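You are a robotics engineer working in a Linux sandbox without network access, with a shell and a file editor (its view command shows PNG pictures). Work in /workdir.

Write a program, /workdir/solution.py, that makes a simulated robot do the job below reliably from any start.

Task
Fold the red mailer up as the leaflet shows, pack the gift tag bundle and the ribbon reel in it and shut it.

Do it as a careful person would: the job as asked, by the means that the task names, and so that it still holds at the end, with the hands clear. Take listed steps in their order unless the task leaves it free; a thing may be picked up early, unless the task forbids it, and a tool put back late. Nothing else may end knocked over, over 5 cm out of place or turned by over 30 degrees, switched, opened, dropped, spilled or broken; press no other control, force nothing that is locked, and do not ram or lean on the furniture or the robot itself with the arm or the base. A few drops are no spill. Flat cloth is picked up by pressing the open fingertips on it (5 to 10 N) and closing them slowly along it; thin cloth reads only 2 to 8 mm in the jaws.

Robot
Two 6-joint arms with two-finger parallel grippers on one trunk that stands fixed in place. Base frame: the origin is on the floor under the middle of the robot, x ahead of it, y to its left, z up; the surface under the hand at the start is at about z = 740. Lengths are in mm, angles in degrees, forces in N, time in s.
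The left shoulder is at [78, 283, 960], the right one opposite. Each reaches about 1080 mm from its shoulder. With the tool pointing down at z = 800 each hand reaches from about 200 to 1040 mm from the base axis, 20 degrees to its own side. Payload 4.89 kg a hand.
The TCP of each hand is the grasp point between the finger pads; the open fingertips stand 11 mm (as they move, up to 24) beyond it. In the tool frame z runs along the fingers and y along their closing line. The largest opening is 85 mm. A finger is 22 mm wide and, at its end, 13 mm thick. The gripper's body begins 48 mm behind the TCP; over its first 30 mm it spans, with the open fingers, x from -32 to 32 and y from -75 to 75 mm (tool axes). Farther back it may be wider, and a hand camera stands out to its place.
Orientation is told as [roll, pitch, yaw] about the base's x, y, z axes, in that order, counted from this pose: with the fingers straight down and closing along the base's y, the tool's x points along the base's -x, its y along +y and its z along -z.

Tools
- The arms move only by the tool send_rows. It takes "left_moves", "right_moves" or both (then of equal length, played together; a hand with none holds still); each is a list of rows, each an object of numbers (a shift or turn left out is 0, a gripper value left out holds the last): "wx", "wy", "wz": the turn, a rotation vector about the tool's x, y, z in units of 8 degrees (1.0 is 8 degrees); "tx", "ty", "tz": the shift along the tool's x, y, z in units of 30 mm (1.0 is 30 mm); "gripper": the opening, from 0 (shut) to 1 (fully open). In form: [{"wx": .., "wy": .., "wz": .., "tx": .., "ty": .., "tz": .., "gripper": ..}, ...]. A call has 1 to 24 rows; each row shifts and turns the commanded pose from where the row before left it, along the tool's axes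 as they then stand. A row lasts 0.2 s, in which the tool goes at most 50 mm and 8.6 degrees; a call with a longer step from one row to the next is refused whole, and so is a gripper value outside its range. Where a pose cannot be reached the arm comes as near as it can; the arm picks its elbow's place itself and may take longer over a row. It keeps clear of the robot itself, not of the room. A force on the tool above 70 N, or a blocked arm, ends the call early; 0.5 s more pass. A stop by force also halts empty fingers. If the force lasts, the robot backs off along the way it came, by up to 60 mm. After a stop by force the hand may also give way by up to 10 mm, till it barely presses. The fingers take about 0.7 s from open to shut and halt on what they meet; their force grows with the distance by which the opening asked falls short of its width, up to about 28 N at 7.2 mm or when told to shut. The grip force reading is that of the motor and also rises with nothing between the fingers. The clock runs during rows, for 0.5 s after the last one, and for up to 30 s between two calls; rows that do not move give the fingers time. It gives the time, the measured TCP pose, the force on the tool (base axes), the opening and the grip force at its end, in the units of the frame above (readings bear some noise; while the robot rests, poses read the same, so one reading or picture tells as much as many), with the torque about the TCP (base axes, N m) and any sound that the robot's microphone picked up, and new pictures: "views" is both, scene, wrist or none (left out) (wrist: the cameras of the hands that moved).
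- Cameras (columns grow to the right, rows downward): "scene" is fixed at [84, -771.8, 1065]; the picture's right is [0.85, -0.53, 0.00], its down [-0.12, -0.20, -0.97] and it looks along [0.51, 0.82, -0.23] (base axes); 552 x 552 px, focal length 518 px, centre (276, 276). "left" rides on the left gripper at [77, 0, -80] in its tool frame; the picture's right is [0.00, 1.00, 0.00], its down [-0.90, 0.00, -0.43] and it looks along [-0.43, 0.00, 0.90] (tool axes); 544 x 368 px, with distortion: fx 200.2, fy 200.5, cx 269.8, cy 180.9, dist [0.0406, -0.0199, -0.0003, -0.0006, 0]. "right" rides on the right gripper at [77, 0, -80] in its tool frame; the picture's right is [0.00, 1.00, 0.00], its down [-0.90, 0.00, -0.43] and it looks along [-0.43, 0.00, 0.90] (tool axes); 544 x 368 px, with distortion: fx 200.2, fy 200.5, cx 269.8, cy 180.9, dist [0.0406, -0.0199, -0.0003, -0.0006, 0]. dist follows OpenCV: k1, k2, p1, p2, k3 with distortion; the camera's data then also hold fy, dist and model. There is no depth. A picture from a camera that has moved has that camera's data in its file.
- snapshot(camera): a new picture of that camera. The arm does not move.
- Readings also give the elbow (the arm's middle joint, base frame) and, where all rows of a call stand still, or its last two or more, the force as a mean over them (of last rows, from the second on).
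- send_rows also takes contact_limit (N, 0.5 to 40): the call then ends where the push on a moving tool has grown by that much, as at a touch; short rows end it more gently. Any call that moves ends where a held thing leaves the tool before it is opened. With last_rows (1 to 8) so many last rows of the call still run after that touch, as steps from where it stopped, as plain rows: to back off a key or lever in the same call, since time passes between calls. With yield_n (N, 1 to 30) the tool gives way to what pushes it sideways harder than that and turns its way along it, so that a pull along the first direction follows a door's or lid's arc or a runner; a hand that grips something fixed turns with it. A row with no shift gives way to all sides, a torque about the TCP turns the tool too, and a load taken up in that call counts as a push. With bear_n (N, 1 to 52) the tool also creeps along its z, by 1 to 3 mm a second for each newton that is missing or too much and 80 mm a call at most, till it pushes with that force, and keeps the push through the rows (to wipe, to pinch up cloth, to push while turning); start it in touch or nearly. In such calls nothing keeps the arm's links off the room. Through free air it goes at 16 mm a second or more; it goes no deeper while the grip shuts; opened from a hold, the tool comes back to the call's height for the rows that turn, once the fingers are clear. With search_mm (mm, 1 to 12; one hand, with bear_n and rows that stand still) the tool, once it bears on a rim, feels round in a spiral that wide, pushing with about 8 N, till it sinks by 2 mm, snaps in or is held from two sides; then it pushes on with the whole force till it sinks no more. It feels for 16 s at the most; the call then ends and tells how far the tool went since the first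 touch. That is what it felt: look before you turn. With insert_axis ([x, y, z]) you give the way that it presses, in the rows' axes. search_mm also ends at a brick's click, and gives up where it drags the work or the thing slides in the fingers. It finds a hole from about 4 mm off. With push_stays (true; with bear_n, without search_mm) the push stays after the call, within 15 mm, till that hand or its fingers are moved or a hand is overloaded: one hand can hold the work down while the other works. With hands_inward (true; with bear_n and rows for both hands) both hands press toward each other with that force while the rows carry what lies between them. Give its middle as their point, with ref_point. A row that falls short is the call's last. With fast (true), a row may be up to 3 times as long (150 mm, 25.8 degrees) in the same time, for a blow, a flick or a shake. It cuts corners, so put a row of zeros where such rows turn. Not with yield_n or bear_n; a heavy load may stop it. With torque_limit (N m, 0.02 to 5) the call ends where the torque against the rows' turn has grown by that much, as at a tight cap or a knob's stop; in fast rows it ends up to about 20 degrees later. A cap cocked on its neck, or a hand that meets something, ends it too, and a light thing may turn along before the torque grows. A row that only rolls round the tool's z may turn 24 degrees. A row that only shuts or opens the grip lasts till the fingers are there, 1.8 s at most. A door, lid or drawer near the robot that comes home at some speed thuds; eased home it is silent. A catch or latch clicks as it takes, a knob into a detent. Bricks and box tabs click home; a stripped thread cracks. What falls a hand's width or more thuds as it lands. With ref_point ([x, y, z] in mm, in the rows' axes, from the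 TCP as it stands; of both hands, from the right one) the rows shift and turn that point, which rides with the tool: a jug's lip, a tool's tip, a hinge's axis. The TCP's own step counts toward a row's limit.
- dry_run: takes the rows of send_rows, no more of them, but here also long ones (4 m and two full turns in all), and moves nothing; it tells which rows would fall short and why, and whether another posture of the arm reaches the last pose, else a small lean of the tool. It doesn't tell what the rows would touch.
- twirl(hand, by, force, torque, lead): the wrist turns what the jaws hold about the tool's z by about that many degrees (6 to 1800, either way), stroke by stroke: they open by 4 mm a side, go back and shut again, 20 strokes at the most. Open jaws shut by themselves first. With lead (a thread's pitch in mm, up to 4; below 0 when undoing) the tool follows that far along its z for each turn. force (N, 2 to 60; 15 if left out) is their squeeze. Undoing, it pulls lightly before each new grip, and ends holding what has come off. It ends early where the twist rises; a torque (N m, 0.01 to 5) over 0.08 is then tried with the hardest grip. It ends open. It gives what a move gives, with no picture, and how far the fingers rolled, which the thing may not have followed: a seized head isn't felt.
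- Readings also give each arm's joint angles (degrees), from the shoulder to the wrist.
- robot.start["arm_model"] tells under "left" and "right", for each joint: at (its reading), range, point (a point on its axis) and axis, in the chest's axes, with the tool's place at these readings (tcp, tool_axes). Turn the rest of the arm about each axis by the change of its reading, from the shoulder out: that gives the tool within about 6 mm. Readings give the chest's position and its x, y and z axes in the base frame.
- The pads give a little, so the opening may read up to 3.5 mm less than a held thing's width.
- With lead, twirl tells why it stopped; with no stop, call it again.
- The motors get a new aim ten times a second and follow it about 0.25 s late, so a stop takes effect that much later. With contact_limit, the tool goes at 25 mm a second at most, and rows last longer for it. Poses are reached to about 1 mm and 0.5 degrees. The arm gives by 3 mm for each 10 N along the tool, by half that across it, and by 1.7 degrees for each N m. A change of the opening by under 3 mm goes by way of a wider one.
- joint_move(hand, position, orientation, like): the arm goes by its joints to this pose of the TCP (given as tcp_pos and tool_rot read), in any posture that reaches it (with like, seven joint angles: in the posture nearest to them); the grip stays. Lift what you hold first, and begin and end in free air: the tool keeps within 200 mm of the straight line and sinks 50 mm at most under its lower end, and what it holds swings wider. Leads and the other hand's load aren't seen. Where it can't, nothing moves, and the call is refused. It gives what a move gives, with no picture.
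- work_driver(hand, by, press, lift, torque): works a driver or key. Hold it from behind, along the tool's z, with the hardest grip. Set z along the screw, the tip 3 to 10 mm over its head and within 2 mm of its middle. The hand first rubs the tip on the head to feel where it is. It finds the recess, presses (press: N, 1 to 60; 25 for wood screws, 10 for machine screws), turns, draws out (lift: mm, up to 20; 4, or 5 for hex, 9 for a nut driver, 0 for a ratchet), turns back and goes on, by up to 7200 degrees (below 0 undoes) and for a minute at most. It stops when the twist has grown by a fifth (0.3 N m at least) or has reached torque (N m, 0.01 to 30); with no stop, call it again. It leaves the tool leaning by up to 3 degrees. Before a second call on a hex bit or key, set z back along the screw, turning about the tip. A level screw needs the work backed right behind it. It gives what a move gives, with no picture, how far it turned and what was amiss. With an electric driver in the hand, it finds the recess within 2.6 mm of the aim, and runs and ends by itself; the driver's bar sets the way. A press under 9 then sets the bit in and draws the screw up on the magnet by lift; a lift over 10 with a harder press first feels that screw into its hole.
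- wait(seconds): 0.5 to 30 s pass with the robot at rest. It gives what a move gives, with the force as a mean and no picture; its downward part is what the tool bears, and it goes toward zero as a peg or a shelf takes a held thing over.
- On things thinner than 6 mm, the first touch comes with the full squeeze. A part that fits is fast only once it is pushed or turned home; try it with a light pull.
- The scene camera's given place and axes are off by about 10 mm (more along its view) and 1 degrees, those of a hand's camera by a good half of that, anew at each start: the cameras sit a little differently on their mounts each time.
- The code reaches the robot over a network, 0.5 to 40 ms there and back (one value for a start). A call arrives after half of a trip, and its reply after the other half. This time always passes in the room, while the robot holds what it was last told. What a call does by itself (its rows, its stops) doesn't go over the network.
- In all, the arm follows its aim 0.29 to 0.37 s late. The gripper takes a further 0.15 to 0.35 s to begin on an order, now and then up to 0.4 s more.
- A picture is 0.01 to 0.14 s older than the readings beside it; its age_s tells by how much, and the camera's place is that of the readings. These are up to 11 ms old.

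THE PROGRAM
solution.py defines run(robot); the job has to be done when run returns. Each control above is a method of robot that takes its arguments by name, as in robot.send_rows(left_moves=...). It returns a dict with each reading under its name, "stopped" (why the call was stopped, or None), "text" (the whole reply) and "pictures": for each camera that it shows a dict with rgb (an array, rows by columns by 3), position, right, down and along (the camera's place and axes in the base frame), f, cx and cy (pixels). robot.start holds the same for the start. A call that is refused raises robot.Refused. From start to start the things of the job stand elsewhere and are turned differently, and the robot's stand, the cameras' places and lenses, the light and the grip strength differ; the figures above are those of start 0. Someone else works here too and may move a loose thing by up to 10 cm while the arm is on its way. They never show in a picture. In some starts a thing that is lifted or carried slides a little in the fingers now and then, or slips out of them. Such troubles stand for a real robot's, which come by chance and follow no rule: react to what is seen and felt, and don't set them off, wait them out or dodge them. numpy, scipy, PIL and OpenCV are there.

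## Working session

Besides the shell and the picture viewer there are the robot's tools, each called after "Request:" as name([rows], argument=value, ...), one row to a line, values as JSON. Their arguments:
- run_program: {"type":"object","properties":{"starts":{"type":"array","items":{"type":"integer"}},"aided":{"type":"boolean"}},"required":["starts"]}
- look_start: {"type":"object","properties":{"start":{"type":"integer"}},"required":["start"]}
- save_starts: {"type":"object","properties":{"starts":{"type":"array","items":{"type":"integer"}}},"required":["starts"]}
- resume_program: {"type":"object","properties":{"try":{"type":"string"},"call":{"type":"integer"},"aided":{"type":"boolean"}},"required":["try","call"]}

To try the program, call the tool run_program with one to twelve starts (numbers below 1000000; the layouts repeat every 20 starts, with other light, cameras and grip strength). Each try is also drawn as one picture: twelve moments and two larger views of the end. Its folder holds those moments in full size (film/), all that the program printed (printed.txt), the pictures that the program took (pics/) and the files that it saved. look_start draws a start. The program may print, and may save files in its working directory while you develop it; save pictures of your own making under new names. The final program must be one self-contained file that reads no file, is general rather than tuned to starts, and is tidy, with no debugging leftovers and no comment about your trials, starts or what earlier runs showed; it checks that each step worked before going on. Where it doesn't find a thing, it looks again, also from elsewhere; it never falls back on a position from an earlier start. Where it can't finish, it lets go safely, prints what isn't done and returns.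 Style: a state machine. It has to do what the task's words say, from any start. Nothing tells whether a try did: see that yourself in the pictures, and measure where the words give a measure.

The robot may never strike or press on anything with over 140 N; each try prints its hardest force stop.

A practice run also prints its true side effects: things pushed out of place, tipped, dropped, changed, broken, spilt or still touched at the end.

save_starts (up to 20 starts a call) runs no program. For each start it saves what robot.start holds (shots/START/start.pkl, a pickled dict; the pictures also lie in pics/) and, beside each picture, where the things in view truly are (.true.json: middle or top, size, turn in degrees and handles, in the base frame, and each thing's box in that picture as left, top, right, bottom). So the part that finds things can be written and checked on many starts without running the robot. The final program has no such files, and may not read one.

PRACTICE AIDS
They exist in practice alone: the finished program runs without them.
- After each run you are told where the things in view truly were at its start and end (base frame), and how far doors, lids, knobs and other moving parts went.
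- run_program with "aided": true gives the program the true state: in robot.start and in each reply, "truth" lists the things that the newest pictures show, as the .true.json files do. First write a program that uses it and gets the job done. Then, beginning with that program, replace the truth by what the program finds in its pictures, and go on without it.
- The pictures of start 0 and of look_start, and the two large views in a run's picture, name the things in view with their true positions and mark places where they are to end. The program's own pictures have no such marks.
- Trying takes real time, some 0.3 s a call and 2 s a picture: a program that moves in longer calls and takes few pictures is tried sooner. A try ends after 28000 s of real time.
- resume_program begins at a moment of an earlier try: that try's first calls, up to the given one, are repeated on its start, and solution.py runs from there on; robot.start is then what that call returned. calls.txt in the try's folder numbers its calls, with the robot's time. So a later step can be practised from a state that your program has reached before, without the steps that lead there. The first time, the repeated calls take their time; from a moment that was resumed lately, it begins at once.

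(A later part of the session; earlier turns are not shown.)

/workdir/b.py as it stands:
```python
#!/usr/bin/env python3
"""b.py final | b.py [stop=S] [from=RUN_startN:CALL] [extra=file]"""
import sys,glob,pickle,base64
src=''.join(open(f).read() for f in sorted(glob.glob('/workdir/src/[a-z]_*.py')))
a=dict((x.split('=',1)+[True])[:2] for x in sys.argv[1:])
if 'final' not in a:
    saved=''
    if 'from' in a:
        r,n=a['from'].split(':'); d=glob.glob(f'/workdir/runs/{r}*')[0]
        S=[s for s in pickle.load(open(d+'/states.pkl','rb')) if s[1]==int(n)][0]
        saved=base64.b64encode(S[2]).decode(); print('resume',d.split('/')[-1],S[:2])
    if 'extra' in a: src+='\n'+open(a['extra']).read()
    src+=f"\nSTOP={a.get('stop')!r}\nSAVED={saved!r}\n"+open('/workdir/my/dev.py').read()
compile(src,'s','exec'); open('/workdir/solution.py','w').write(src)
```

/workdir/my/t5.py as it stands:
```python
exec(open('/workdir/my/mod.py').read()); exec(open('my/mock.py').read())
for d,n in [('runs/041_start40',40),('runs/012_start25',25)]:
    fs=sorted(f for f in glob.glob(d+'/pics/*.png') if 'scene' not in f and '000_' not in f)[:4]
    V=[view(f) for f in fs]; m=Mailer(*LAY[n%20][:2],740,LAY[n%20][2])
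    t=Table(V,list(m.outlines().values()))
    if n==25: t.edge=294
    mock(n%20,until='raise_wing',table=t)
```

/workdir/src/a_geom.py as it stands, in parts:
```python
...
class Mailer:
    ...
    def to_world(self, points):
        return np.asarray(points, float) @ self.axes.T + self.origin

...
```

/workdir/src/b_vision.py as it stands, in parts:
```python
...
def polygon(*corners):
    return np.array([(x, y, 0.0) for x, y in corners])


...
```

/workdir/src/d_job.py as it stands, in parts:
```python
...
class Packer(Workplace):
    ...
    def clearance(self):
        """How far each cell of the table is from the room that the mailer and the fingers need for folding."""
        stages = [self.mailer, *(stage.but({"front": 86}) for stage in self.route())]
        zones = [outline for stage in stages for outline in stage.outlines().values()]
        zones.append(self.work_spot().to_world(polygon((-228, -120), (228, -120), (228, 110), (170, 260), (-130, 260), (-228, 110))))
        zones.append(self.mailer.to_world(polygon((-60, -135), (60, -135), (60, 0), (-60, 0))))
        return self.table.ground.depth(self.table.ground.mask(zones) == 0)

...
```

```bash
cd /workdir; python3 - <<'E'
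s=open('src/d_job.py').read()
s=s.replace('''        zones.append(self.mailer.to_world(polygon((-60, -135), (60, -135), (60, 0), (-60, 0))))
''','''        if self.mailer["front"] < 62:
            zones.append(self.mailer.to_world(polygon((-60, -135), (60, -135), (60, 0), (-60, 0))))
''')
open('src/d_job.py','w').write(s)
E
timeout 500 python3 my/t5.py; ./b.py
```

```text
0 (680, 227, -99)  bundle>[484, 316] bundle>[752, 432] | free_mailer/free_mailer:lleaf=-23pad free_mailer/overview:lleaf=-0pad
5 (514, -97, -88)  bundle>[532, 300] | free_mailer/free_mailer:rleaf=-10pad free_mailer/overview:rleaf=13pad
```

Request:
run_program(starts=[60,65,70,71,72,73,74,75,76,77,78,79], aided=true)

```text
start 60: the program ran to its end; ended at 255 s after 128 calls; force stops 0; side effects: none; picture: runs/042_start60/film.png
truly, at the start (base frame, mm): red mailer middle [680.0, 227.0, 742.0], turned -99.0 degrees; gift tag bundle middle [520.0, 401.0, 748.0], turned 109.0 degrees; red mailer inside top [684.0, 227.0, 743.0], turned -99.0 degrees; ribbon reel middle [642.0, -355.0, 749.0], turned 62.0 degrees; red mailer left front ear middle [618.0, 338.0, 742.0], turned to -0.0 degrees (shut 90.0, open 0.0); red mailer left outer wall middle [697.0, 335.0, 742.0], turned to -0.0 degrees (shut 90.0, open 0.0); red mailer left wall top middle [701.0, 366.0, 742.0], turned to -0.0 degrees (shut 90.0, open 0.0); red mailer left inner wall middle [706.0, 396.0, 742.0], turned to -0.0 degrees (shut 90.0, open 0.0); red mailer front wall middle [602.0, 239.0, 741.0], turned to 0.0 degrees (shut 90.0, open 0.0); red mailer right inner wall middle [654.0, 59.0, 742.0], turned to -0.0 degrees (shut 90.0, open 0.0); red mailer left back ear middle [772.0, 315.0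, 743.0], turned to 0.0 degrees (shut 90.0, open 0.0); red mailer right wall top middle [659.0, 89.0, 742.0], turned to -0.0 degrees (shut 90.0, open 0.0); red mailer right front ear middle [588.0, 140.0, 741.0], turned to 0.1 degrees (shut 90.0, open 0.0); red mailer right outer wall middle [663.0, 119.0, 742.0], turned to -0.0 degrees (shut 90.0, open 0.0); red mailer back wall middle [759.0, 215.0, 742.0], turned to 0.1 degrees (shut 90.0, open 0.0); red mailer right back ear middle [742.0, 116.0, 742.0], turned to -0.0 degrees (shut 90.0, open 0.0)
truly, at the end (base frame, mm): red mailer middle [680.0, 225.0, 742.0], turned -99.0 degrees; gift tag bundle middle [502.0, 416.0, 748.0], turned 179.0 degrees; red mailer inside top [684.0, 225.0, 743.0], turned -99.0 degrees; ribbon reel middle [642.0, -355.0, 749.0], turned 62.0 degrees; red mailer right front ear middle [596.0, 137.0, 761.0], turned to -0.4 degrees (shut 90.0, open 0.0); red mailer right wall top middle [658.0, 87.0, 742.0], turned to 0.1 degrees (shut 90.0, open 0.0); red mailer right outer wall middle [663.0, 117.0, 742.0], turned to 0.3 degrees (shut 90.0, open 0.0); red mailer left back ear middle [773.0, 312.0, 743.0], turned to -0.0 degrees (shut 90.0, open 0.0); red mailer right inner wall middle [654.0, 57.0, 742.0], turned to 0.1 degrees (shut 90.0, open 0.0); red mailer left wall top middle [703.0, 364.0, 742.0], turned to 0.1 degrees (shut 90.0, open 0.0); red mailer right back ear middle [741.0, 114.0, 742.0], turned to 0.1 degrees (shut 90.0, open 0.0); red mailer left inner wall middle [707.0, 394.0, 742.0], turned to 0.1 degrees (shut 90.0, open 0.0); red mailer left outer wall middle [698.0, 333.0, 742.0], turned to -0.3 degrees (shut 90.0, open 0.0); red mailer left lid wing middle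 [852.0, 293.0, 743.0], turned to -0.0 degrees (shut 90.0, open 0.0); red mailer left front ear middle [628.0, 335.0, 761.0], turned to -0.4 degrees (shut 90.0, open 0.0); red mailer front wall middle [612.0, 236.0, 762.0], turned to 48.9 degrees (shut 90.0, open 0.0)
truly, parts that move: red mailer left front ear turns from 90 (shut) to 0 (open) degrees: -0 at the start, -11.2 to -0 on the way, -0.4 at the end; red mailer left outer wall turns from 90 (shut) to 0 (open) degrees: -0 at the start, -0.3 to -0 on the way, -0.3 at the end; red mailer left wall top turns from 90 (shut) to 0 (open) degrees: -0 at the start, -0 to 0.1 on the way, 0.1 at the end; red mailer left inner wall turns from 90 (shut) to 0 (open) degrees: -0 at the start, -0 to 0.1 on the way, 0.1 at the end; red mailer front wall turns from 90 (shut) to 0 (open) degrees: 0 at the start, -0.1 to 143.3 on the way, 48.9 at the end; red mailer right inner wall turns from 90 (shut) to 0 (open) degrees: -0 at the start, -0 to 0.1 on the way, 0.1 at the end; red mailer left back ear turns from 90 (shut) to 0 (open) degrees: 0 at the start, 0 to 0 on the way, -0 at the end; red mailer right wall top turns from 90 (shut) to 0 (open) degrees: -0 at the start, -0 to 0.1 on the way, 0.1 at the end
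free_mailer: the mailer has been moved
free_mailer: the card is not between the fingers
free_mailer: the card is not between the fingers
free_mailer: the card is not between the fingers
Not done: free_mailer and the steps after it.

start 65: the program ran to its end; ended at 843 s after 402 calls; force stops 0; side effects: none; picture: runs/042_start65/film.png
truly, at the start (base frame, mm): red mailer middle [516.0, -96.0, 741.0], turned -88.0 degrees; gift tag bundle middle [454.0, 215.0, 748.0], turned -24.0 degrees; red mailer inside top [520.0, -96.0, 742.0], turned -88.0 degrees; ribbon reel middle [391.0, -355.0, 749.0], turned 78.0 degrees; red mailer left lid wing middle [671.0, 4.0, 742.0], turned to -0.0 degrees (shut 90.0, open 0.0); red mailer left back ear middle [590.0, 7.0, 742.0], turned to -0.0 degrees (shut 90.0, open 0.0); red mailer left inner wall middle [509.0, 74.0, 741.0], turned to 0.3 degrees (shut 90.0, open 0.0); red mailer left wall top middle [510.0, 44.0, 741.0], turned to 0.2 degrees (shut 90.0, open 0.0); red mailer left outer wall middle [511.0, 13.0, 742.0], turned to -0.7 degrees (shut 90.0, open 0.0); red mailer lid middle [674.0, -90.0, 742.0], turned to 0.7 degrees (shut 90.0, open 0.0); red mailer back wall middle [595.0, -93.0, 741.0], turned to -0.1 degrees (shut 90.0, open 0.0); red mailer tuck flap middle [749.0, -87.0, 744.0], turned to 1.9 degrees (shut 90.0, open 0.0); red mailer left front ear middle [434.0, 1.0, 742.0], turned to -0.0 degrees (shut 90.0, open 0.0); mailer leaflet middle [849.0, -128.0, 873.0], turned -82.0 degrees; red mailer right inner wall middle [523.0, -267.0, 741.0], turned to 0.0 degrees (shut 90.0, open 0.0); red mailer right lid wing middle [679.0, -183.0, 741.0], turned to -0.0 degrees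 (shut 90.0, open 0.0)
truly, at the end (base frame, mm): red mailer middle [394.0, 12.0, 741.0], turned -85.0 degrees; gift tag bundle middle [452.0, 296.0, 748.0], turned -1.0 degrees; red mailer inside top [398.0, 12.0, 742.0], turned -85.0 degrees; ribbon reel middle [391.0, -355.0, 749.0], turned 78.0 degrees; red mailer tuck flap middle [464.0, 18.0, 922.0], turned to 0.9 degrees (shut 90.0, open 0.0); red mailer left lid wing middle [448.0, 111.0, 848.0], turned to 0.4 degrees (shut 90.0, open 0.0); red mailer right lid wing middle [456.0, -75.0, 849.0], turned to 24.3 degrees (shut 90.0, open 0.0); red mailer lid middle [456.0, 17.0, 847.0], turned to -0.1 degrees (shut 90.0, open 0.0); red mailer right wall top middle [400.0, -67.0, 798.0], turned to 87.3 degrees (shut 90.0, open 0.0); red mailer left wall top middle [387.0, 90.0, 798.0], turned to 88.2 degrees (shut 90.0, open 0.0); red mailer right outer wall middle [401.0, -69.0, 770.0], turned to 89.5 degrees (shut 90.0, open 0.0); red mailer right inner wall middle [400.0, -64.0, 770.0], turned to 92.0 degrees (shut 90.0, open 0.0); red mailer left back ear middle [418.0, 93.0, 770.0], turned to 89.4 degrees (shut 90.0, open 0.0); red mailer left outer wall middle [386.0, 93.0, 770.0], turned to 89.5 degrees (shut 90.0, open 0.0); red mailer left inner wall middle [387.0, 87.0, 770.0], turned to 91.1 degrees (shut 90.0, open 0.0); red mailer back wall middle [447.0, 17.0, 769.0], turned to 83.7 degrees (shut 90.0, open 0.0)
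truly, parts that move: red mailer left lid wing turns from 90 (shut) to 0 (open) degrees: -0 at the start, -0 to 0.5 on the way, 0.4 at the end; red mailer left back ear turns from 90 (shut) to 0 (open) degrees: -0 at the start, -12.8 to 149.7 on the way, 89.4 at the end; red mailer left inner wall turns from 90 (shut) to 0 (open) degrees: 0.3 at the start, 0.2 to 156 on the way, 91.1 at the end; red mailer left wall top turns from 90 (shut) to 0 (open) degrees: 0.2 at the start, -1.1 to 89.6 on the way, 88.2 at the end; red mailer left outer wall turns from 90 (shut) to 0 (open) degrees: -0.7 at the start, -0.8 to 90.5 on the way, 89.5 at the end; red mailer lid turns from 90 (shut) to 0 (open) degrees: 0.7 at the start, -0.1 to 8.3 on the way, -0.1 at the end; red mailer back wall turns from 90 (shut) to 0 (open) degrees: -0.1 at the start, -0.1 to 105.5 on the way, 83.7 at the end; red mailer tuck flap turns from 90 (shut) to 0 (open) degrees: 1.9 at the start, -0 to 1.9 on the way, 0.9 at the end
fold_front: the mailer has been moved
free_mailer: the mailer has been moved
pack reel: the ribbon reel is not between the fingers
pack reel: the ribbon reel is not between the fingers
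pack reel: the ribbon reel is not between the fingers
pack reel: the ribbon reel is not between the fingers
pack reel: the ribbon reel is not between the fingers
Not done: pack reel and the steps after it.

start 70: the program ran to its end; ended at 736 s after 355 calls; force stops 0; side effects: none; picture: runs/042_start70/film.png
truly, at the start (base frame, mm): red mailer middle [511.0, -78.0, 741.0], turned -152.0 degrees; gift tag bundle middle [577.0, 169.0, 748.0], turned -123.0 degrees; red mailer inside top [513.0, -82.0, 742.0], turned -152.0 degrees; ribbon reel middle [383.0, -291.0, 749.0], turned 25.0 degrees; red mailer left front ear middle [563.0, 38.0, 741.0], turned to -0.0 degrees (shut 90.0, open 0.0); red mailer right lid wing middle [505.0, -263.0, 741.0], turned to 0.0 degrees (shut 90.0, open 0.0); red mailer left inner wall middle [661.0, 2.0, 741.0], turned to -0.0 degrees (shut 90.0, open 0.0); red mailer left wall top middle [635.0, -12.0, 741.0], turned to -0.0 degrees (shut 90.0, open 0.0); red mailer tuck flap middle [622.0, -284.0, 741.0], turned to -0.0 degrees (shut 90.0, open 0.0); red mailer left outer wall middle [608.0, -26.0, 741.0], turned to -0.0 degrees (shut 90.0, open 0.0); red mailer front wall middle [474.0, -9.0, 741.0], turned to 0.0 degrees (shut 90.0, open 0.0); red mailer lid middle [586.0, -217.0, 741.0], turned to -0.0 degrees (shut 90.0, open 0.0); red mailer right back ear middle [460.0, -195.0, 741.0], turned to 0.0 degrees (shut 90.0, open 0.0); red mailer back wall middle [549.0, -149.0, 741.0], turned to -0.0 degrees (shut 90.0, open 0.0); red mailer left lid wing middle [669.0, -174.0, 741.0], turned to 0.0 degrees (shut 90.0, open 0.0); red mailer left back ear middle [637.0, -99.0, 741.0], turned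 to 0.0 degrees (shut 90.0, open 0.0)
truly, at the end (base frame, mm): gift tag bundle middle [605.0, 231.0, 748.0], turned 179.0 degrees; mailer leaflet middle [863.0, -81.0, 873.0], turned -88.0 degrees; red mailer left lid wing middle [445.0, 92.0, 848.0], turned to 0.3 degrees (shut 90.0, open 0.0); red mailer right lid wing middle [432.0, -93.0, 849.0], turned to 21.7 degrees (shut 90.0, open 0.0); red mailer tuck flap middle [450.0, -2.0, 922.0], turned to 0.2 degrees (shut 90.0, open 0.0)
truly, parts that move: red mailer left front ear turns from 90 (shut) to 0 (open) degrees: -0 at the start, -13.2 to 166.5 on the way, 89.4 at the end; red mailer right lid wing turns from 90 (shut) to 0 (open) degrees: 0 at the start, 0 to 51.1 on the way, 21.7 at the end; red mailer left inner wall turns from 90 (shut) to 0 (open) degrees: -0 at the start, -0 to 156 on the way, 91.1 at the end; red mailer left wall top turns from 90 (shut) to 0 (open) degrees: -0 at the start, -1.1 to 89.5 on the way, 88.1 at the end; red mailer tuck flap turns from 90 (shut) to 0 (open) degrees: -0 at the start, -0 to 0.3 on the way, 0.2 at the end; red mailer left outer wall turns from 90 (shut) to 0 (open) degrees: -0 at the start, -0.4 to 90.5 on the way, 89.5 at the end; red mailer front wall turns from 90 (shut) to 0 (open) degrees: 0 at the start, 0 to 145.4 on the way, 86.1 at the end; red mailer lid turns from 90 (shut) to 0 (open) degrees: -0 at the start, -0 to 10.9 on the way, -0 at the end
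pack reel: the ribbon reel is not in the box
pack reel: the ribbon reel is not in the box
pack reel: the ribbon reel is not in the box
pack reel: the ribbon reel is not in the box
pack reel: the ribbon reel is not in the box
Not done: pack reel and the steps after it.

start 71: the program ran to its end; ended at 681 s after 318 calls; force stops 0; side effects: none; picture: runs/042_start71/film.png
truly, at the start (base frame, mm): red mailer middle [485.0, -163.0, 741.0], turned -96.0 degrees; gift tag bundle middle [565.0, 97.0, 748.0], turned -63.0 degrees; red mailer inside top [489.0, -164.0, 742.0], turned -96.0 degrees; ribbon reel middle [396.0, -442.0, 749.0], turned 45.0 degrees; red mailer right inner wall middle [468.0, -333.0, 741.0], turned to -0.0 degrees (shut 90.0, open 0.0); red mailer right wall top middle [471.0, -303.0, 741.0], turned to -0.0 degrees (shut 90.0, open 0.0); village card middle [510.0, -740.0, 796.0], turned -90.0 degrees; red mailer right outer wall middle [474.0, -272.0, 741.0], turned to -0.0 degrees (shut 90.0, open 0.0); snow card middle [558.0, -740.0, 796.0], turned -90.0 degrees; red mailer left inner wall middle [502.0, 6.0, 741.0], turned to -0.0 degrees (shut 90.0, open 0.0); red mailer right back ear middle [552.0, -271.0, 741.0], turned to 0.0 degrees (shut 90.0, open 0.0); red mailer left wall top middle [499.0, -24.0, 741.0], turned to -0.0 degrees (shut 90.0, open 0.0); red mailer right front ear middle [397.0, -255.0, 741.0], turned to -0.0 degrees (shut 90.0, open 0.0); red mailer left back ear middle [572.0, -71.0, 741.0], turned to 0.0 degrees (shut 90.0, open 0.0); red mailer left outer wall middle [496.0, -54.0, 741.0], turned to -0.0 degrees (shut 90.0, open 0.0); mountain card middle [606.0, -740.0,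 796.0], turned -90.0 degrees
truly, at the end (base frame, mm): red mailer middle [388.0, 0.0, 741.0], turned -88.0 degrees; gift tag bundle middle [639.0, 212.0, 748.0], turned -1.0 degrees; red mailer inside top [392.0, 1.0, 742.0], turned -88.0 degrees; ribbon reel middle [396.0, -442.0, 749.0], turned 45.0 degrees; red mailer tuck flap middle [459.0, 3.0, 922.0], turned to 0.2 degrees (shut 90.0, open 0.0); red mailer left lid wing middle [448.0, 96.0, 848.0], turned to 0.3 degrees (shut 90.0, open 0.0); red mailer right lid wing middle [444.0, -89.0, 849.0], turned to 26.5 degrees (shut 90.0, open 0.0); red mailer lid middle [451.0, 2.0, 847.0], turned to 0.0 degrees (shut 90.0, open 0.0); red mailer right wall top middle [390.0, -78.0, 798.0], turned to 85.6 degrees (shut 90.0, open 0.0); red mailer left wall top middle [385.0, 79.0, 798.0], turned to 87.1 degrees (shut 90.0, open 0.0); red mailer right outer wall middle [390.0, -81.0, 770.0], turned to 89.5 degrees (shut 90.0, open 0.0); red mailer right inner wall middle [390.0, -75.0, 771.0], turned to 93.6 degrees (shut 90.0, open 0.0); red mailer right front ear middle [359.0, -79.0, 769.0], turned to 89.4 degrees (shut 90.0, open 0.0); red mailer left back ear middle [417.0, 80.0, 770.0], turned to 89.4 degrees (shut 90.0, open 0.0); red mailer left outer wall middle [385.0, 81.0, 770.0], turned to 89.5 degrees (shut 90.0, open 0.0); red mailer left inner wall middle [385.0, 76.0, 770.0], turned to 92.2 degrees (shut 90.0, open 0.0)
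truly, parts that move: red mailer right inner wall turns from 90 (shut) to 0 (open) degrees: -0 at the start, -0 to 155.9 on the way, 93.6 at the end; red mailer right wall top turns from 90 (shut) to 0 (open) degrees: -0 at the start, -0 to 87.9 on the way, 85.6 at the end; red mailer right outer wall turns from 90 (shut) to 0 (open) degrees: -0 at the start, -0 to 90.4 on the way, 89.5 at the end; red mailer left inner wall turns from 90 (shut) to 0 (open) degrees: -0 at the start, -0 to 155.9 on the way, 92.2 at the end; red mailer right back ear turns from 90 (shut) to 0 (open) degrees: 0 at the start, -14.2 to 146 on the way, 89.4 at the end; red mailer left wall top turns from 90 (shut) to 0 (open) degrees: -0 at the start, -1.1 to 88.5 on the way, 87.1 at the end; red mailer right front ear turns from 90 (shut) to 0 (open) degrees: -0 at the start, -10.9 to 164.9 on the way, 89.4 at the end; red mailer left back ear turns from 90 (shut) to 0 (open) degrees: 0 at the start, -14.2 to 150.7 on the way, 89.4 at the end
pack reel: the ribbon reel is not between the fingers
pack reel: the ribbon reel is not between the fingers
pack reel: the ribbon reel is not between the fingers
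pack reel: the ribbon reel is not between the fingers
pack reel: the ribbon reel is not between the fingers
Not done: pack reel and the steps after it.

start 72: the program ran to its end; ended at 763 s after 387 calls; force stops 0; side effects: none; picture: runs/042_start72/film.png
truly, at the start (base frame, mm): red mailer middle [420.0, 60.0, 741.0], turned -35.0 degrees; gift tag bundle middle [369.0, 268.0, 748.0], turned 59.0 degrees; red mailer inside top [423.0, 63.0, 742.0], turned -35.0 degrees; ribbon reel middle [432.0, -340.0, 749.0], turned -25.0 degrees; red mailer tuck flap middle [553.0, 252.0, 741.0], turned to -0.0 degrees (shut 90.0, open 0.0); red mailer right lid wing middle [588.0, 137.0, 741.0], turned to 0.0 degrees (shut 90.0, open 0.0); red mailer lid middle [510.0, 190.0, 741.0], turned to -0.0 degrees (shut 90.0, open 0.0); red mailer right front ear middle [459.0, -61.0, 741.0], turned to -0.0 degrees (shut 90.0, open 0.0); red mailer right inner wall middle [561.0, -37.0, 741.0], turned to -0.0 degrees (shut 90.0, open 0.0); red mailer left lid wing middle [434.0, 244.0, 741.0], turned to 0.0 degrees (shut 90.0, open 0.0); red mailer right wall top middle [536.0, -20.0, 741.0], turned to -0.0 degrees (shut 90.0, open 0.0); red mailer right outer wall middle [511.0, -2.0, 741.0], turned to -0.0 degrees (shut 90.0, open 0.0); red mailer back wall middle [466.0, 125.0, 741.0], turned to -0.0 degrees (shut 90.0, open 0.0); red mailer right back ear middle [547.0, 67.0, 741.0], turned to 0.0 degrees (shut 90.0, open 0.0); red mailer left back ear middle [382.0, 181.0, 741.0], turned to 0.0 degrees (shut 90.0, open 0.0); red mailer front wall middle [375.0, -5.0, 741.0], turned to 0.0 degrees (shut 90.0, open 0.0)
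truly, at the end (base frame, mm): red mailer middle [386.0, -1.0, 741.0], turned -89.0 degrees; gift tag bundle middle [364.0, 313.0, 748.0], turned 0.0 degrees; red mailer inside top [390.0, -1.0, 742.0], turned -89.0 degrees; ribbon reel middle [405.0, -43.0, 751.0], turned -25.0 degrees; red mailer tuck flap middle [458.0, 0.0, 922.0], turned to 0.2 degrees (shut 90.0, open 0.0); red mailer left lid wing middle [448.0, 93.0, 848.0], turned to 0.4 degrees (shut 90.0, open 0.0); red mailer right lid wing middle [442.0, -92.0, 849.0], turned to 23.2 degrees (shut 90.0, open 0.0); red mailer lid middle [449.0, 0.0, 847.0], turned to -0.2 degrees (shut 90.0, open 0.0); red mailer right wall top middle [387.0, -80.0, 798.0], turned to 86.7 degrees (shut 90.0, open 0.0); red mailer left wall top middle [385.0, 78.0, 798.0], turned to 86.8 degrees (shut 90.0, open 0.0); red mailer right outer wall middle [387.0, -82.0, 770.0], turned to 89.5 degrees (shut 90.0, open 0.0); red mailer right inner wall middle [387.0, -77.0, 771.0], turned to 92.6 degrees (shut 90.0, open 0.0); red mailer right front ear middle [356.0, -80.0, 769.0], turned to 89.4 degrees (shut 90.0, open 0.0); red mailer right back ear middle [419.0, -79.0, 770.0], turned to 89.4 degrees (shut 90.0, open 0.0); red mailer left back ear middle [417.0, 78.0, 770.0], turned to 89.4 degrees (shut 90.0, open 0.0); red mailer left outer wall middle [385.0, 80.0, 770.0], turned to 89.5 degrees (shut 90.0, open 0.0)
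truly, parts that move: red mailer tuck flap turns from 90 (shut) to 0 (open) degrees: -0 at the start, -0 to 0.3 on the way, 0.2 at the end; red mailer right lid wing turns from 90 (shut) to 0 (open) degrees: 0 at the start, 0 to 51 on the way, 23.2 at the end; red mailer lid turns from 90 (shut) to 0 (open) degrees: -0 at the start, -0.2 to 8 on the way, -0.2 at the end; red mailer right front ear turns from 90 (shut) to 0 (open) degrees: -0 at the start, -13.8 to 162.4 on the way, 89.4 at the end; red mailer right inner wall turns from 90 (shut) to 0 (open) degrees: -0 at the start, -0 to 156 on the way, 92.6 at the end; red mailer left lid wing turns from 90 (shut) to 0 (open) degrees: 0 at the start, 0 to 0.6 on the way, 0.4 at the end; red mailer right wall top turns from 90 (shut) to 0 (open) degrees: -0 at the start, -0 to 88.6 on the way, 86.7 at the end; red mailer right outer wall turns from 90 (shut) to 0 (open) degrees: -0 at the start, -0 to 90.4 on the way, 89.5 at the end
pack reel: the ribbon reel is not in the box
seek reel: the ribbon reel was not found
seek reel: the ribbon reel was not found
seek reel: the ribbon reel was not found
pack reel: the ribbon reel is not in the box
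seek reel: the ribbon reel was not found
Not done: seek reel and the steps after it.

start 73: the program ran to its end; ended at 731 s after 322 calls; force stops 0; side effects: none; picture: runs/042_start73/film.png
truly, at the start (base frame, mm): red mailer middle [589.0, -82.0, 741.0], turned -153.0 degrees; gift tag bundle middle [493.0, 79.0, 748.0], turned -149.0 degrees; red mailer inside top [591.0, -85.0, 742.0], turned -153.0 degrees; ribbon reel middle [558.0, -414.0, 749.0], turned 150.0 degrees; red mailer left front ear middle [644.0, 33.0, 741.0], turned to -0.0 degrees (shut 90.0, open 0.0); red mailer tuck flap middle [694.0, -290.0, 741.0], turned to -0.0 degrees (shut 90.0, open 0.0); mailer leaflet middle [888.0, 18.0, 873.0], turned -77.0 degrees; red mailer left inner wall middle [741.0, -5.0, 741.0], turned to -0.0 degrees (shut 90.0, open 0.0); red mailer right lid wing middle [577.0, -266.0, 741.0], turned to 0.0 degrees (shut 90.0, open 0.0); red mailer left wall top middle [715.0, -18.0, 741.0], turned to -0.0 degrees (shut 90.0, open 0.0); red mailer left outer wall middle [687.0, -32.0, 741.0], turned to -0.0 degrees (shut 90.0, open 0.0); red mailer front wall middle [554.0, -11.0, 741.0], turned to 0.0 degrees (shut 90.0, open 0.0); red mailer lid middle [660.0, -223.0, 741.0], turned to -0.0 degrees (shut 90.0, open 0.0); snow card middle [658.0, -690.0, 796.0], turned -90.0 degrees; village card middle [610.0, -690.0, 796.0], turned -90.0 degrees; mountain card middle [706.0, -690.0, 796.0], turned -90.0 degrees
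truly, at the end (base frame, mm): red mailer middle [464.0, 10.0, 741.0], turned -91.0 degrees; gift tag bundle middle [494.0, 298.0, 748.0], turned -179.0 degrees; red mailer inside top [468.0, 10.0, 742.0], turned -91.0 degrees; ribbon reel middle [485.0, -31.0, 751.0], turned 152.0 degrees; red mailer tuck flap middle [536.0, 10.0, 922.0], turned to 0.2 degrees (shut 90.0, open 0.0); red mailer left lid wing middle [528.0, 103.0, 848.0], turned to 0.5 degrees (shut 90.0, open 0.0); red mailer right lid wing middle [519.0, -82.0, 849.0], turned to 21.1 degrees (shut 90.0, open 0.0); red mailer lid middle [527.0, 10.0, 847.0], turned to -0.1 degrees (shut 90.0, open 0.0); red mailer right wall top middle [463.0, -69.0, 798.0], turned to 85.8 degrees (shut 90.0, open 0.0); red mailer left wall top middle [465.0, 89.0, 798.0], turned to 87.2 degrees (shut 90.0, open 0.0); red mailer right outer wall middle [463.0, -71.0, 770.0], turned to 89.5 degrees (shut 90.0, open 0.0); red mailer right inner wall middle [463.0, -66.0, 771.0], turned to 93.5 degrees (shut 90.0, open 0.0); red mailer right back ear middle [495.0, -69.0, 770.0], turned to 89.4 degrees (shut 90.0, open 0.0); red mailer right front ear middle [433.0, -68.0, 769.0], turned to 89.4 degrees (shut 90.0, open 0.0); red mailer left back ear middle [497.0, 89.0, 770.0], turned to 89.4 degrees (shut 90.0, open 0.0); red mailer left outer wall middle [465.0, 91.0, 770.0], turned to 89.5 degrees (shut 90.0, open 0.0)
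truly, parts that move: red mailer left front ear turns from 90 (shut) to 0 (open) degrees: -0 at the start, -14.4 to 162.7 on the way, 89.4 at the end; red mailer tuck flap turns from 90 (shut) to 0 (open) degrees: -0 at the start, -0 to 0.3 on the way, 0.2 at the end; red mailer left inner wall turns from 90 (shut) to 0 (open) degrees: -0 at the start, -0 to 155.9 on the way, 92 at the end; red mailer right lid wing turns from 90 (shut) to 0 (open) degrees: 0 at the start, 0 to 51.3 on the way, 21.1 at the end; red mailer left wall top turns from 90 (shut) to 0 (open) degrees: -0 at the start, -1 to 88.8 on the way, 87.2 at the end; red mailer left outer wall turns from 90 (shut) to 0 (open) degrees: -0 at the start, -1.6 to 90.5 on the way, 89.5 at the end; red mailer front wall turns from 90 (shut) to 0 (open) degrees: 0 at the start, 0 to 146.6 on the way, 86.3 at the end; red mailer lid turns from 90 (shut) to 0 (open) degrees: -0 at the start, -0.2 to 9.9 on the way, -0.1 at the end
pack reel: there is no room behind the reel
pack reel: the ribbon reel is not in the box
pack reel: the ribbon reel is not in the box
pack reel: the ribbon reel is not in the box
pack reel: the ribbon reel is not in the box
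Not done: pack reel and the steps after it.

start 74: the program ran to its end; ended at 707 s after 328 calls; force stops 0; side effects: none; picture: runs/042_start74/film.png
truly, at the start (base frame, mm): red mailer middle [536.0, 14.0, 741.0], turned -55.0 degrees; gift tag bundle middle [715.0, 289.0, 748.0], turned 138.0 degrees; red mailer inside top [540.0, 16.0, 742.0], turned -55.0 degrees; ribbon reel middle [641.0, -270.0, 749.0], turned -10.0 degrees; red mailer left lid wing middle [612.0, 182.0, 741.0], turned to 0.0 degrees (shut 90.0, open 0.0); red mailer left back ear middle [542.0, 141.0, 741.0], turned to 0.0 degrees (shut 90.0, open 0.0); red mailer left wall top middle [456.0, 129.0, 741.0], turned to -0.0 degrees (shut 90.0, open 0.0); red mailer left inner wall middle [438.0, 153.0, 741.0], turned to -0.0 degrees (shut 90.0, open 0.0); red mailer left outer wall middle [473.0, 103.0, 741.0], turned to -0.0 degrees (shut 90.0, open 0.0); red mailer lid middle [665.0, 105.0, 741.0], turned to -0.0 degrees (shut 90.0, open 0.0); red mailer back wall middle [601.0, 60.0, 741.0], turned to -0.0 degrees (shut 90.0, open 0.0); red mailer right inner wall middle [635.0, -125.0, 741.0], turned to -0.0 degrees (shut 90.0, open 0.0); red mailer tuck flap middle [727.0, 148.0, 741.0], turned to -0.0 degrees (shut 90.0, open 0.0); red mailer right wall top middle [617.0, -101.0, 741.0], turned to -0.0 degrees (shut 90.0, open 0.0); red mailer right front ear middle [531.0, -113.0, 741.0], turned to -0.0 degrees (shut 90.0, open 0.0); red mailer right outer wall middle [600.0, -75.0, 741.0], turned to -0.0 degrees (shut 90.0, open 0.0)
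truly, at the end (base frame, mm): red mailer middle [472.0, -1.0, 741.0], turned -90.0 degrees; gift tag bundle middle [715.0, 289.0, 748.0], turned 138.0 degrees; red mailer inside top [476.0, -1.0, 742.0], turned -90.0 degrees; ribbon reel middle [492.0, -45.0, 751.0], turned -9.0 degrees; red mailer tuck flap middle [545.0, -1.0, 922.0], turned to 0.2 degrees (shut 90.0, open 0.0); red mailer left lid wing middle [536.0, 93.0, 848.0], turned to 0.3 degrees (shut 90.0, open 0.0); red mailer right lid wing middle [527.0, -93.0, 849.0], turned to 22.7 degrees (shut 90.0, open 0.0); red mailer lid middle [536.0, -1.0, 847.0], turned to -0.4 degrees (shut 90.0, open 0.0); red mailer right wall top middle [472.0, -80.0, 798.0], turned to 86.3 degrees (shut 90.0, open 0.0); red mailer left wall top middle [472.0, 78.0, 798.0], turned to 86.1 degrees (shut 90.0, open 0.0); red mailer right outer wall middle [472.0, -82.0, 770.0], turned to 89.5 degrees (shut 90.0, open 0.0); red mailer right inner wall middle [472.0, -77.0, 771.0], turned to 93.0 degrees (shut 90.0, open 0.0); red mailer right front ear middle [441.0, -79.0, 769.0], turned to 89.4 degrees (shut 90.0, open 0.0); red mailer right back ear middle [504.0, -80.0, 770.0], turned to 89.4 degrees (shut 90.0, open 0.0); red mailer left back ear middle [504.0, 78.0, 770.0], turned to 89.4 degrees (shut 90.0, open 0.0); red mailer left outer wall middle [472.0, 80.0, 770.0], turned to 89.5 degrees (shut 90.0, open 0.0)
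truly, parts that move: red mailer left lid wing turns from 90 (shut) to 0 (open) degrees: 0 at the start, 0 to 0.4 on the way, 0.3 at the end; red mailer left back ear turns from 90 (shut) to 0 (open) degrees: 0 at the start, -12.6 to 151.5 on the way, 89.4 at the end; red mailer left wall top turns from 90 (shut) to 0 (open) degrees: -0 at the start, -1 to 87.8 on the way, 86.1 at the end; red mailer left inner wall turns from 90 (shut) to 0 (open) degrees: -0 at the start, -0 to 155.8 on the way, 93.2 at the end; red mailer left outer wall turns from 90 (shut) to 0 (open) degrees: -0 at the start, -2.4 to 90.5 on the way, 89.5 at the end; red mailer lid turns from 90 (shut) to 0 (open) degrees: -0 at the start, -0.4 to 7.8 on the way, -0.4 at the end; red mailer back wall turns from 90 (shut) to 0 (open) degrees: -0 at the start, -0.1 to 105.6 on the way, 83.4 at the end; red mailer right inner wall turns from 90 (shut) to 0 (open) degrees: -0 at the start, -0 to 155.8 on the way, 93 at the end
pack reel: the ribbon reel is not in the box
pack reel: the ribbon reel is not in the box
pack reel: the ribbon reel is not in the box
pack reel: the ribbon reel is not in the box
pack reel: the ribbon reel is not in the box
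Not done: pack reel and the steps after it.

start 75: the program ran to its end; ended at 728 s after 338 calls; force stops 0; side effects: none; picture: runs/042_start75/film.png
truly, at the start (base frame, mm): red mailer middle [592.0, 114.0, 741.0], turned -73.0 degrees; gift tag bundle middle [399.0, 152.0, 748.0], turned 99.0 degrees; red mailer inside top [595.0, 115.0, 742.0], turned -73.0 degrees; ribbon reel middle [552.0, -259.0, 749.0], turned -157.0 degrees; red mailer right inner wall middle [641.0, -49.0, 741.0], turned to 0.0 degrees (shut 90.0, open 0.0); red mailer right front ear middle [546.0, -4.0, 741.0], turned to -0.0 degrees (shut 90.0, open 0.0); red mailer right wall top middle [632.0, -20.0, 741.0], turned to 0.0 degrees (shut 90.0, open 0.0); red mailer right outer wall middle [623.0, 9.0, 741.0], turned to 0.0 degrees (shut 90.0, open 0.0); red mailer left inner wall middle [543.0, 277.0, 741.0], turned to 0.0 degrees (shut 90.0, open 0.0); red mailer left back ear middle [637.0, 233.0, 741.0], turned to 0.0 degrees (shut 90.0, open 0.0); red mailer left wall top middle [551.0, 249.0, 741.0], turned to 0.0 degrees (shut 90.0, open 0.0); red mailer left outer wall middle [560.0, 219.0, 741.0], turned to -0.0 degrees (shut 90.0, open 0.0); red mailer left lid wing middle [717.0, 250.0, 741.0], turned to 0.0 degrees (shut 90.0, open 0.0); red mailer front wall middle [516.0, 91.0, 741.0], turned to -0.0 degrees (shut 90.0, open 0.0); red mailer right back ear middle [695.0, 40.0, 741.0], turned to 0.0 degrees (shut 90.0, open 0.0); red mailer left front ear middle [488.0, 188.0, 741.0], turned to 0.0 degrees (shut 90.0, open 0.0)
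truly, at the end (base frame, mm): red mailer middle [434.0, 2.0, 741.0], turned -91.0 degrees; gift tag bundle middle [658.0, 324.0, 748.0], turned -180.0 degrees; red mailer inside top [438.0, 2.0, 742.0], turned -91.0 degrees; ribbon reel middle [456.0, -41.0, 751.0], turned -154.0 degrees; red mailer tuck flap middle [506.0, 0.0, 922.0], turned to 0.2 degrees (shut 90.0, open 0.0); red mailer left lid wing middle [500.0, 94.0, 848.0], turned to 0.6 degrees (shut 90.0, open 0.0); red mailer right lid wing middle [487.0, -91.0, 849.0], turned to 23.7 degrees (shut 90.0, open 0.0); red mailer lid middle [497.0, 0.0, 847.0], turned to 0.1 degrees (shut 90.0, open 0.0); red mailer right wall top middle [432.0, -77.0, 798.0], turned to 87.3 degrees (shut 90.0, open 0.0); red mailer left wall top middle [436.0, 81.0, 798.0], turned to 86.8 degrees (shut 90.0, open 0.0); red mailer right outer wall middle [432.0, -79.0, 770.0], turned to 89.5 degrees (shut 90.0, open 0.0); red mailer right inner wall middle [433.0, -74.0, 770.0], turned to 92.0 degrees (shut 90.0, open 0.0); red mailer right back ear middle [464.0, -78.0, 770.0], turned to 89.4 degrees (shut 90.0, open 0.0); red mailer right front ear middle [402.0, -76.0, 769.0], turned to 89.4 degrees (shut 90.0, open 0.0); red mailer left back ear middle [468.0, 80.0, 770.0], turned to 89.4 degrees (shut 90.0, open 0.0); red mailer left outer wall middle [436.0, 83.0, 770.0], turned to 89.5 degrees (shut 90.0, open 0.0)
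truly, parts that move: red mailer right inner wall turns from 90 (shut) to 0 (open) degrees: 0 at the start, 0 to 156 on the way, 92 at the end; red mailer right front ear turns from 90 (shut) to 0 (open) degrees: -0 at the start, -9.8 to 163.3 on the way, 89.4 at the end; red mailer right wall top turns from 90 (shut) to 0 (open) degrees: 0 at the start, 0 to 89.1 on the way, 87.3 at the end; red mailer right outer wall turns from 90 (shut) to 0 (open) degrees: 0 at the start, 0 to 90.4 on the way, 89.5 at the end; red mailer left inner wall turns from 90 (shut) to 0 (open) degrees: 0 at the start, 0 to 155.9 on the way, 92.5 at the end; red mailer left back ear turns from 90 (shut) to 0 (open) degrees: 0 at the start, -20.2 to 154 on the way, 89.4 at the end; red mailer left wall top turns from 90 (shut) to 0 (open) degrees: 0 at the start, -1.1 to 88.1 on the way, 86.8 at the end; red mailer left outer wall turns from 90 (shut) to 0 (open) degrees: -0 at the start, -0.2 to 90.4 on the way, 89.5 at the end
clear_away reel: the ribbon reel is not where it was
pack reel: the ribbon reel is not in the box
pack reel: the ribbon reel is not in the box
pack reel: the ribbon reel is not in the box
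pack reel: the ribbon reel is not in the box
pack reel: the ribbon reel is not in the box
Not done: pack reel and the steps after it.

start 76: the program ran to its end; ended at 664 s after 307 calls; force stops 0; side effects: none; picture: runs/042_start76/film.png
truly, at the start (base frame, mm): red mailer middle [563.0, -152.0, 741.0], turned -59.0 degrees; gift tag bundle middle [638.0, 242.0, 748.0], turned -118.0 degrees; red mailer inside top [567.0, -150.0, 742.0], turned -59.0 degrees; ribbon reel middle [517.0, -448.0, 749.0], turned -131.0 degrees; red mailer right front ear middle [549.0, -278.0, 741.0], turned to -0.0 degrees (shut 90.0, open 0.0); red mailer right wall top middle [636.0, -272.0, 741.0], turned to -0.0 degrees (shut 90.0, open 0.0); red mailer right outer wall middle [620.0, -245.0, 741.0], turned to -0.0 degrees (shut 90.0, open 0.0); red mailer right inner wall middle [652.0, -297.0, 741.0], turned to -0.0 degrees (shut 90.0, open 0.0); red mailer front wall middle [496.0, -193.0, 741.0], turned to 0.0 degrees (shut 90.0, open 0.0); red mailer left back ear middle [578.0, -25.0, 741.0], turned to 0.0 degrees (shut 90.0, open 0.0); red mailer left inner wall middle [475.0, -6.0, 741.0], turned to -0.0 degrees (shut 90.0, open 0.0); red mailer left lid wing middle [650.0, 11.0, 741.0], turned to 0.0 degrees (shut 90.0, open 0.0); red mailer left wall top middle [490.0, -32.0, 741.0], turned to -0.0 degrees (shut 90.0, open 0.0); red mailer right back ear middle [682.0, -197.0, 741.0], turned to 0.0 degrees (shut 90.0, open 0.0); red mailer left outer wall middle [506.0, -58.0, 741.0], turned to -0.0 degrees (shut 90.0, open 0.0); red mailer left front ear middle [445.0, -106.0, 741.0], turned to -0.0 degrees (shut 90.0, open 0.0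)
truly, at the end (base frame, mm): red mailer middle [533.0, 0.0, 741.0], turned -87.0 degrees; gift tag bundle middle [650.0, 293.0, 748.0], turned 180.0 degrees; red mailer inside top [537.0, 0.0, 742.0], turned -87.0 degrees; ribbon reel middle [553.0, -2.0, 751.0], turned -128.0 degrees; red mailer tuck flap middle [604.0, 3.0, 922.0], turned to 0.2 degrees (shut 90.0, open 0.0); red mailer left lid wing middle [592.0, 96.0, 848.0], turned to 0.3 degrees (shut 90.0, open 0.0); red mailer right lid wing middle [592.0, -90.0, 849.0], turned to 23.4 degrees (shut 90.0, open 0.0); red mailer lid middle [596.0, 3.0, 847.0], turned to -0.2 degrees (shut 90.0, open 0.0); red mailer right wall top middle [536.0, -79.0, 798.0], turned to 87.1 degrees (shut 90.0, open 0.0); red mailer left wall top middle [529.0, 78.0, 798.0], turned to 86.8 degrees (shut 90.0, open 0.0); red mailer left back ear middle [561.0, 80.0, 770.0], turned to 89.4 degrees (shut 90.0, open 0.0); red mailer right back ear middle [568.0, -77.0, 770.0], turned to 89.4 degrees (shut 90.0, open 0.0); red mailer right outer wall middle [536.0, -81.0, 770.0], turned to 89.5 degrees (shut 90.0, open 0.0); red mailer left outer wall middle [529.0, 81.0, 770.0], turned to 89.5 degrees (shut 90.0, open 0.0); red mailer right inner wall middle [536.0, -76.0, 770.0], turned to 92.1 degrees (shut 90.0, open 0.0); red mailer left inner wall middle [529.0, 76.0, 771.0], turned to 92.5 degrees (shut 90.0, open 0.0)
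truly, parts that move: red mailer right front ear turns from 90 (shut) to 0 (open) degrees: -0 at the start, -13.5 to 160.4 on the way, 89.4 at the end; red mailer right wall top turns from 90 (shut) to 0 (open) degrees: -0 at the start, -0.1 to 88.7 on the way, 87.1 at the end; red mailer right outer wall turns from 90 (shut) to 0 (open) degrees: -0 at the start, -0.2 to 90.5 on the way, 89.5 at the end; red mailer right inner wall turns from 90 (shut) to 0 (open) degrees: -0 at the start, -0.1 to 155.9 on the way, 92.1 at the end; red mailer front wall turns from 90 (shut) to 0 (open) degrees: 0 at the start, 0 to 147 on the way, 86 at the end; red mailer left back ear turns from 90 (shut) to 0 (open) degrees: 0 at the start, -12 to 154.5 on the way, 89.4 at the end; red mailer left inner wall turns from 90 (shut) to 0 (open) degrees: -0 at the start, -0 to 156 on the way, 92.5 at the end; red mailer left lid wing turns from 90 (shut) to 0 (open) degrees: 0 at the start, 0 to 0.4 on the way, 0.3 at the end
pack reel: the ribbon reel is not in the box
pack reel: the ribbon reel is not in the box
pack reel: the ribbon reel is not in the box
pack reel: the ribbon reel is not in the box
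pack reel: the ribbon reel is not in the box
Not done: pack reel and the steps after it.

start 77: the program ran to its end; ended at 661 s after 302 calls; force stops 0; side effects: none; picture: runs/042_start77/film.png
truly, at the start (base frame, mm): red mailer middle [630.0, -1.0, 741.0], turned -81.0 degrees; gift tag bundle middle [768.0, 221.0, 748.0], turned 44.0 degrees; red mailer inside top [634.0, -1.0, 742.0], turned -81.0 degrees; ribbon reel middle [583.0, -249.0, 749.0], turned 157.0 degrees; red mailer right inner wall middle [655.0, -170.0, 741.0], turned to -0.0 degrees (shut 90.0, open 0.0); red mailer right wall top middle [651.0, -140.0, 741.0], turned to -0.0 degrees (shut 90.0, open 0.0); red mailer right outer wall middle [646.0, -110.0, 741.0], turned to -0.0 degrees (shut 90.0, open 0.0); red mailer right front ear middle [568.0, -112.0, 741.0], turned to -0.0 degrees (shut 90.0, open 0.0); red mailer left inner wall middle [604.0, 167.0, 741.0], turned to -0.0 degrees (shut 90.0, open 0.0); red mailer left wall top middle [609.0, 137.0, 741.0], turned to -0.0 degrees (shut 90.0, open 0.0); red mailer left outer wall middle [613.0, 107.0, 741.0], turned to -0.0 degrees (shut 90.0, open 0.0); red mailer left back ear middle [691.0, 110.0, 741.0], turned to 0.0 degrees (shut 90.0, open 0.0); red mailer right back ear middle [722.0, -89.0, 741.0], turned to 0.0 degrees (shut 90.0, open 0.0); red mailer left front ear middle [538.0, 86.0, 741.0], turned to -0.0 degrees (shut 90.0, open 0.0); red mailer left lid wing middle [773.0, 115.0, 741.0], turned to 0.0 degrees (shut 90.0, open 0.0); red mailer front wall middle [551.0, -13.0, 741.0], turned to 0.0 degrees (shut 90.0, open 0.0)
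truly, at the end (base frame, mm): red mailer middle [525.0, -2.0, 741.0], turned -89.0 degrees; gift tag bundle middle [768.0, 221.0, 748.0], turned 44.0 degrees; red mailer inside top [529.0, -2.0, 742.0], turned -89.0 degrees; ribbon reel middle [548.0, -43.0, 751.0], turned 155.0 degrees; red mailer tuck flap middle [596.0, -1.0, 922.0], turned to 0.2 degrees (shut 90.0, open 0.0); red mailer left lid wing middle [585.0, 93.0, 848.0], turned to 0.4 degrees (shut 90.0, open 0.0); red mailer right lid wing middle [581.0, -93.0, 849.0], turned to 23.2 degrees (shut 90.0, open 0.0); red mailer lid middle [587.0, -1.0, 847.0], turned to 0.1 degrees (shut 90.0, open 0.0); red mailer right wall top middle [526.0, -81.0, 798.0], turned to 86.9 degrees (shut 90.0, open 0.0); red mailer left wall top middle [523.0, 77.0, 798.0], turned to 87.4 degrees (shut 90.0, open 0.0); red mailer right outer wall middle [526.0, -83.0, 770.0], turned to 89.5 degrees (shut 90.0, open 0.0); red mailer right inner wall middle [526.0, -78.0, 770.0], turned to 92.4 degrees (shut 90.0, open 0.0); red mailer right back ear middle [558.0, -80.0, 770.0], turned to 89.4 degrees (shut 90.0, open 0.0); red mailer left back ear middle [555.0, 77.0, 770.0], turned to 89.4 degrees (shut 90.0, open 0.0); red mailer left outer wall middle [523.0, 79.0, 770.0], turned to 89.5 degrees (shut 90.0, open 0.0); red mailer left inner wall middle [523.0, 74.0, 770.0], turned to 91.9 degrees (shut 90.0, open 0.0)
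truly, parts that move: red mailer right inner wall turns from 90 (shut) to 0 (open) degrees: -0 at the start, -0 to 156 on the way, 92.4 at the end; red mailer right wall top turns from 90 (shut) to 0 (open) degrees: -0 at the start, -0.2 to 88.6 on the way, 86.9 at the end; red mailer right outer wall turns from 90 (shut) to 0 (open) degrees: -0 at the start, -0 to 90.5 on the way, 89.5 at the end; red mailer right front ear turns from 90 (shut) to 0 (open) degrees: -0 at the start, -12 to 160.4 on the way, 89.4 at the end; red mailer left inner wall turns from 90 (shut) to 0 (open) degrees: -0 at the start, -0 to 155.5 on the way, 91.9 at the end; red mailer left wall top turns from 90 (shut) to 0 (open) degrees: -0 at the start, -1.2 to 88.9 on the way, 87.4 at the end; red mailer left outer wall turns from 90 (shut) to 0 (open) degrees: -0 at the start, -3.6 to 90.4 on the way, 89.5 at the end; red mailer left back ear turns from 90 (shut) to 0 (open) degrees: 0 at the start, -18.3 to 145.3 on the way, 89.4 at the end
pack reel: the ribbon reel is not in the box
pack reel: the ribbon reel is not in the box
pack reel: the ribbon reel is not in the box
pack reel: the ribbon reel is not in the box
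pack reel: the ribbon reel is not in the box
Not done: pack reel and the steps after it.

start 78: the program ran to its end; ended at 654 s after 323 calls; force stops 0; side effects: none; picture: runs/042_start78/film.png
truly, at the start (base frame, mm): red mailer middle [515.0, 26.0, 741.0], turned -136.0 degrees; gift tag bundle middle [422.0, 458.0, 748.0], turned -63.0 degrees; red mailer inside top [518.0, 23.0, 742.0], turned -136.0 degrees; ribbon reel middle [567.0, -308.0, 749.0], turned 93.0 degrees; red mailer tuck flap middle [678.0, -141.0, 741.0], turned to -0.0 degrees (shut 90.0, open 0.0); red mailer right lid wing middle [559.0, -154.0, 741.0], turned to 0.0 degrees (shut 90.0, open 0.0); red mailer lid middle [625.0, -87.0, 741.0], turned to -0.0 degrees (shut 90.0, open 0.0); red mailer right back ear middle [497.0, -100.0, 741.0], turned to 0.0 degrees (shut 90.0, open 0.0); red mailer back wall middle [571.0, -31.0, 741.0], turned to -0.0 degrees (shut 90.0, open 0.0); red mailer left lid wing middle [693.0, -23.0, 741.0], turned to 0.0 degrees (shut 90.0, open 0.0); red mailer left front ear middle [533.0, 152.0, 741.0], turned to -0.0 degrees (shut 90.0, open 0.0); red mailer left inner wall middle [637.0, 145.0, 741.0], turned to -0.0 degrees (shut 90.0, open 0.0); mountain card middle [656.0, -540.0, 796.0], turned -90.0 degrees; snow card middle [608.0, -540.0, 796.0], turned -90.0 degrees; backing card middle [704.0, -540.0, 796.0], turned -90.0 degrees; mailer leaflet middle [824.0, 229.0, 873.0], turned -90.0 degrees
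truly, at the end (base frame, mm): red mailer middle [449.0, 3.0, 741.0], turned -89.0 degrees; gift tag bundle middle [422.0, 458.0, 748.0], turned -63.0 degrees; red mailer inside top [453.0, 3.0, 742.0], turned -89.0 degrees; ribbon reel middle [471.0, -39.0, 751.0], turned 100.0 degrees; red mailer tuck flap middle [520.0, 5.0, 922.0], turned to 0.3 degrees (shut 90.0, open 0.0); red mailer left lid wing middle [510.0, 98.0, 848.0], turned to 0.3 degrees (shut 90.0, open 0.0); red mailer right lid wing middle [506.0, -87.0, 849.0], turned to 24.4 degrees (shut 90.0, open 0.0); red mailer lid middle [512.0, 5.0, 847.0], turned to 0.1 degrees (shut 90.0, open 0.0); mailer leaflet middle [824.0, 229.0, 873.0], turned -90.0 degrees; red mailer right wall top middle [451.0, -76.0, 798.0], turned to 86.4 degrees (shut 90.0, open 0.0); red mailer left wall top middle [447.0, 82.0, 798.0], turned to 87.3 degrees (shut 90.0, open 0.0); red mailer left back ear middle [479.0, 82.0, 770.0], turned to 89.4 degrees (shut 90.0, open 0.0); red mailer right outer wall middle [451.0, -78.0, 770.0], turned to 89.5 degrees (shut 90.0, open 0.0); red mailer right inner wall middle [451.0, -73.0, 771.0], turned to 92.9 degrees (shut 90.0, open 0.0); red mailer left outer wall middle [447.0, 84.0, 770.0], turned to 89.5 degrees (shut 90.0, open 0.0); red mailer left inner wall middle [447.0, 79.0, 770.0], turned to 92.0 degrees (shut 90.0, open 0.0)
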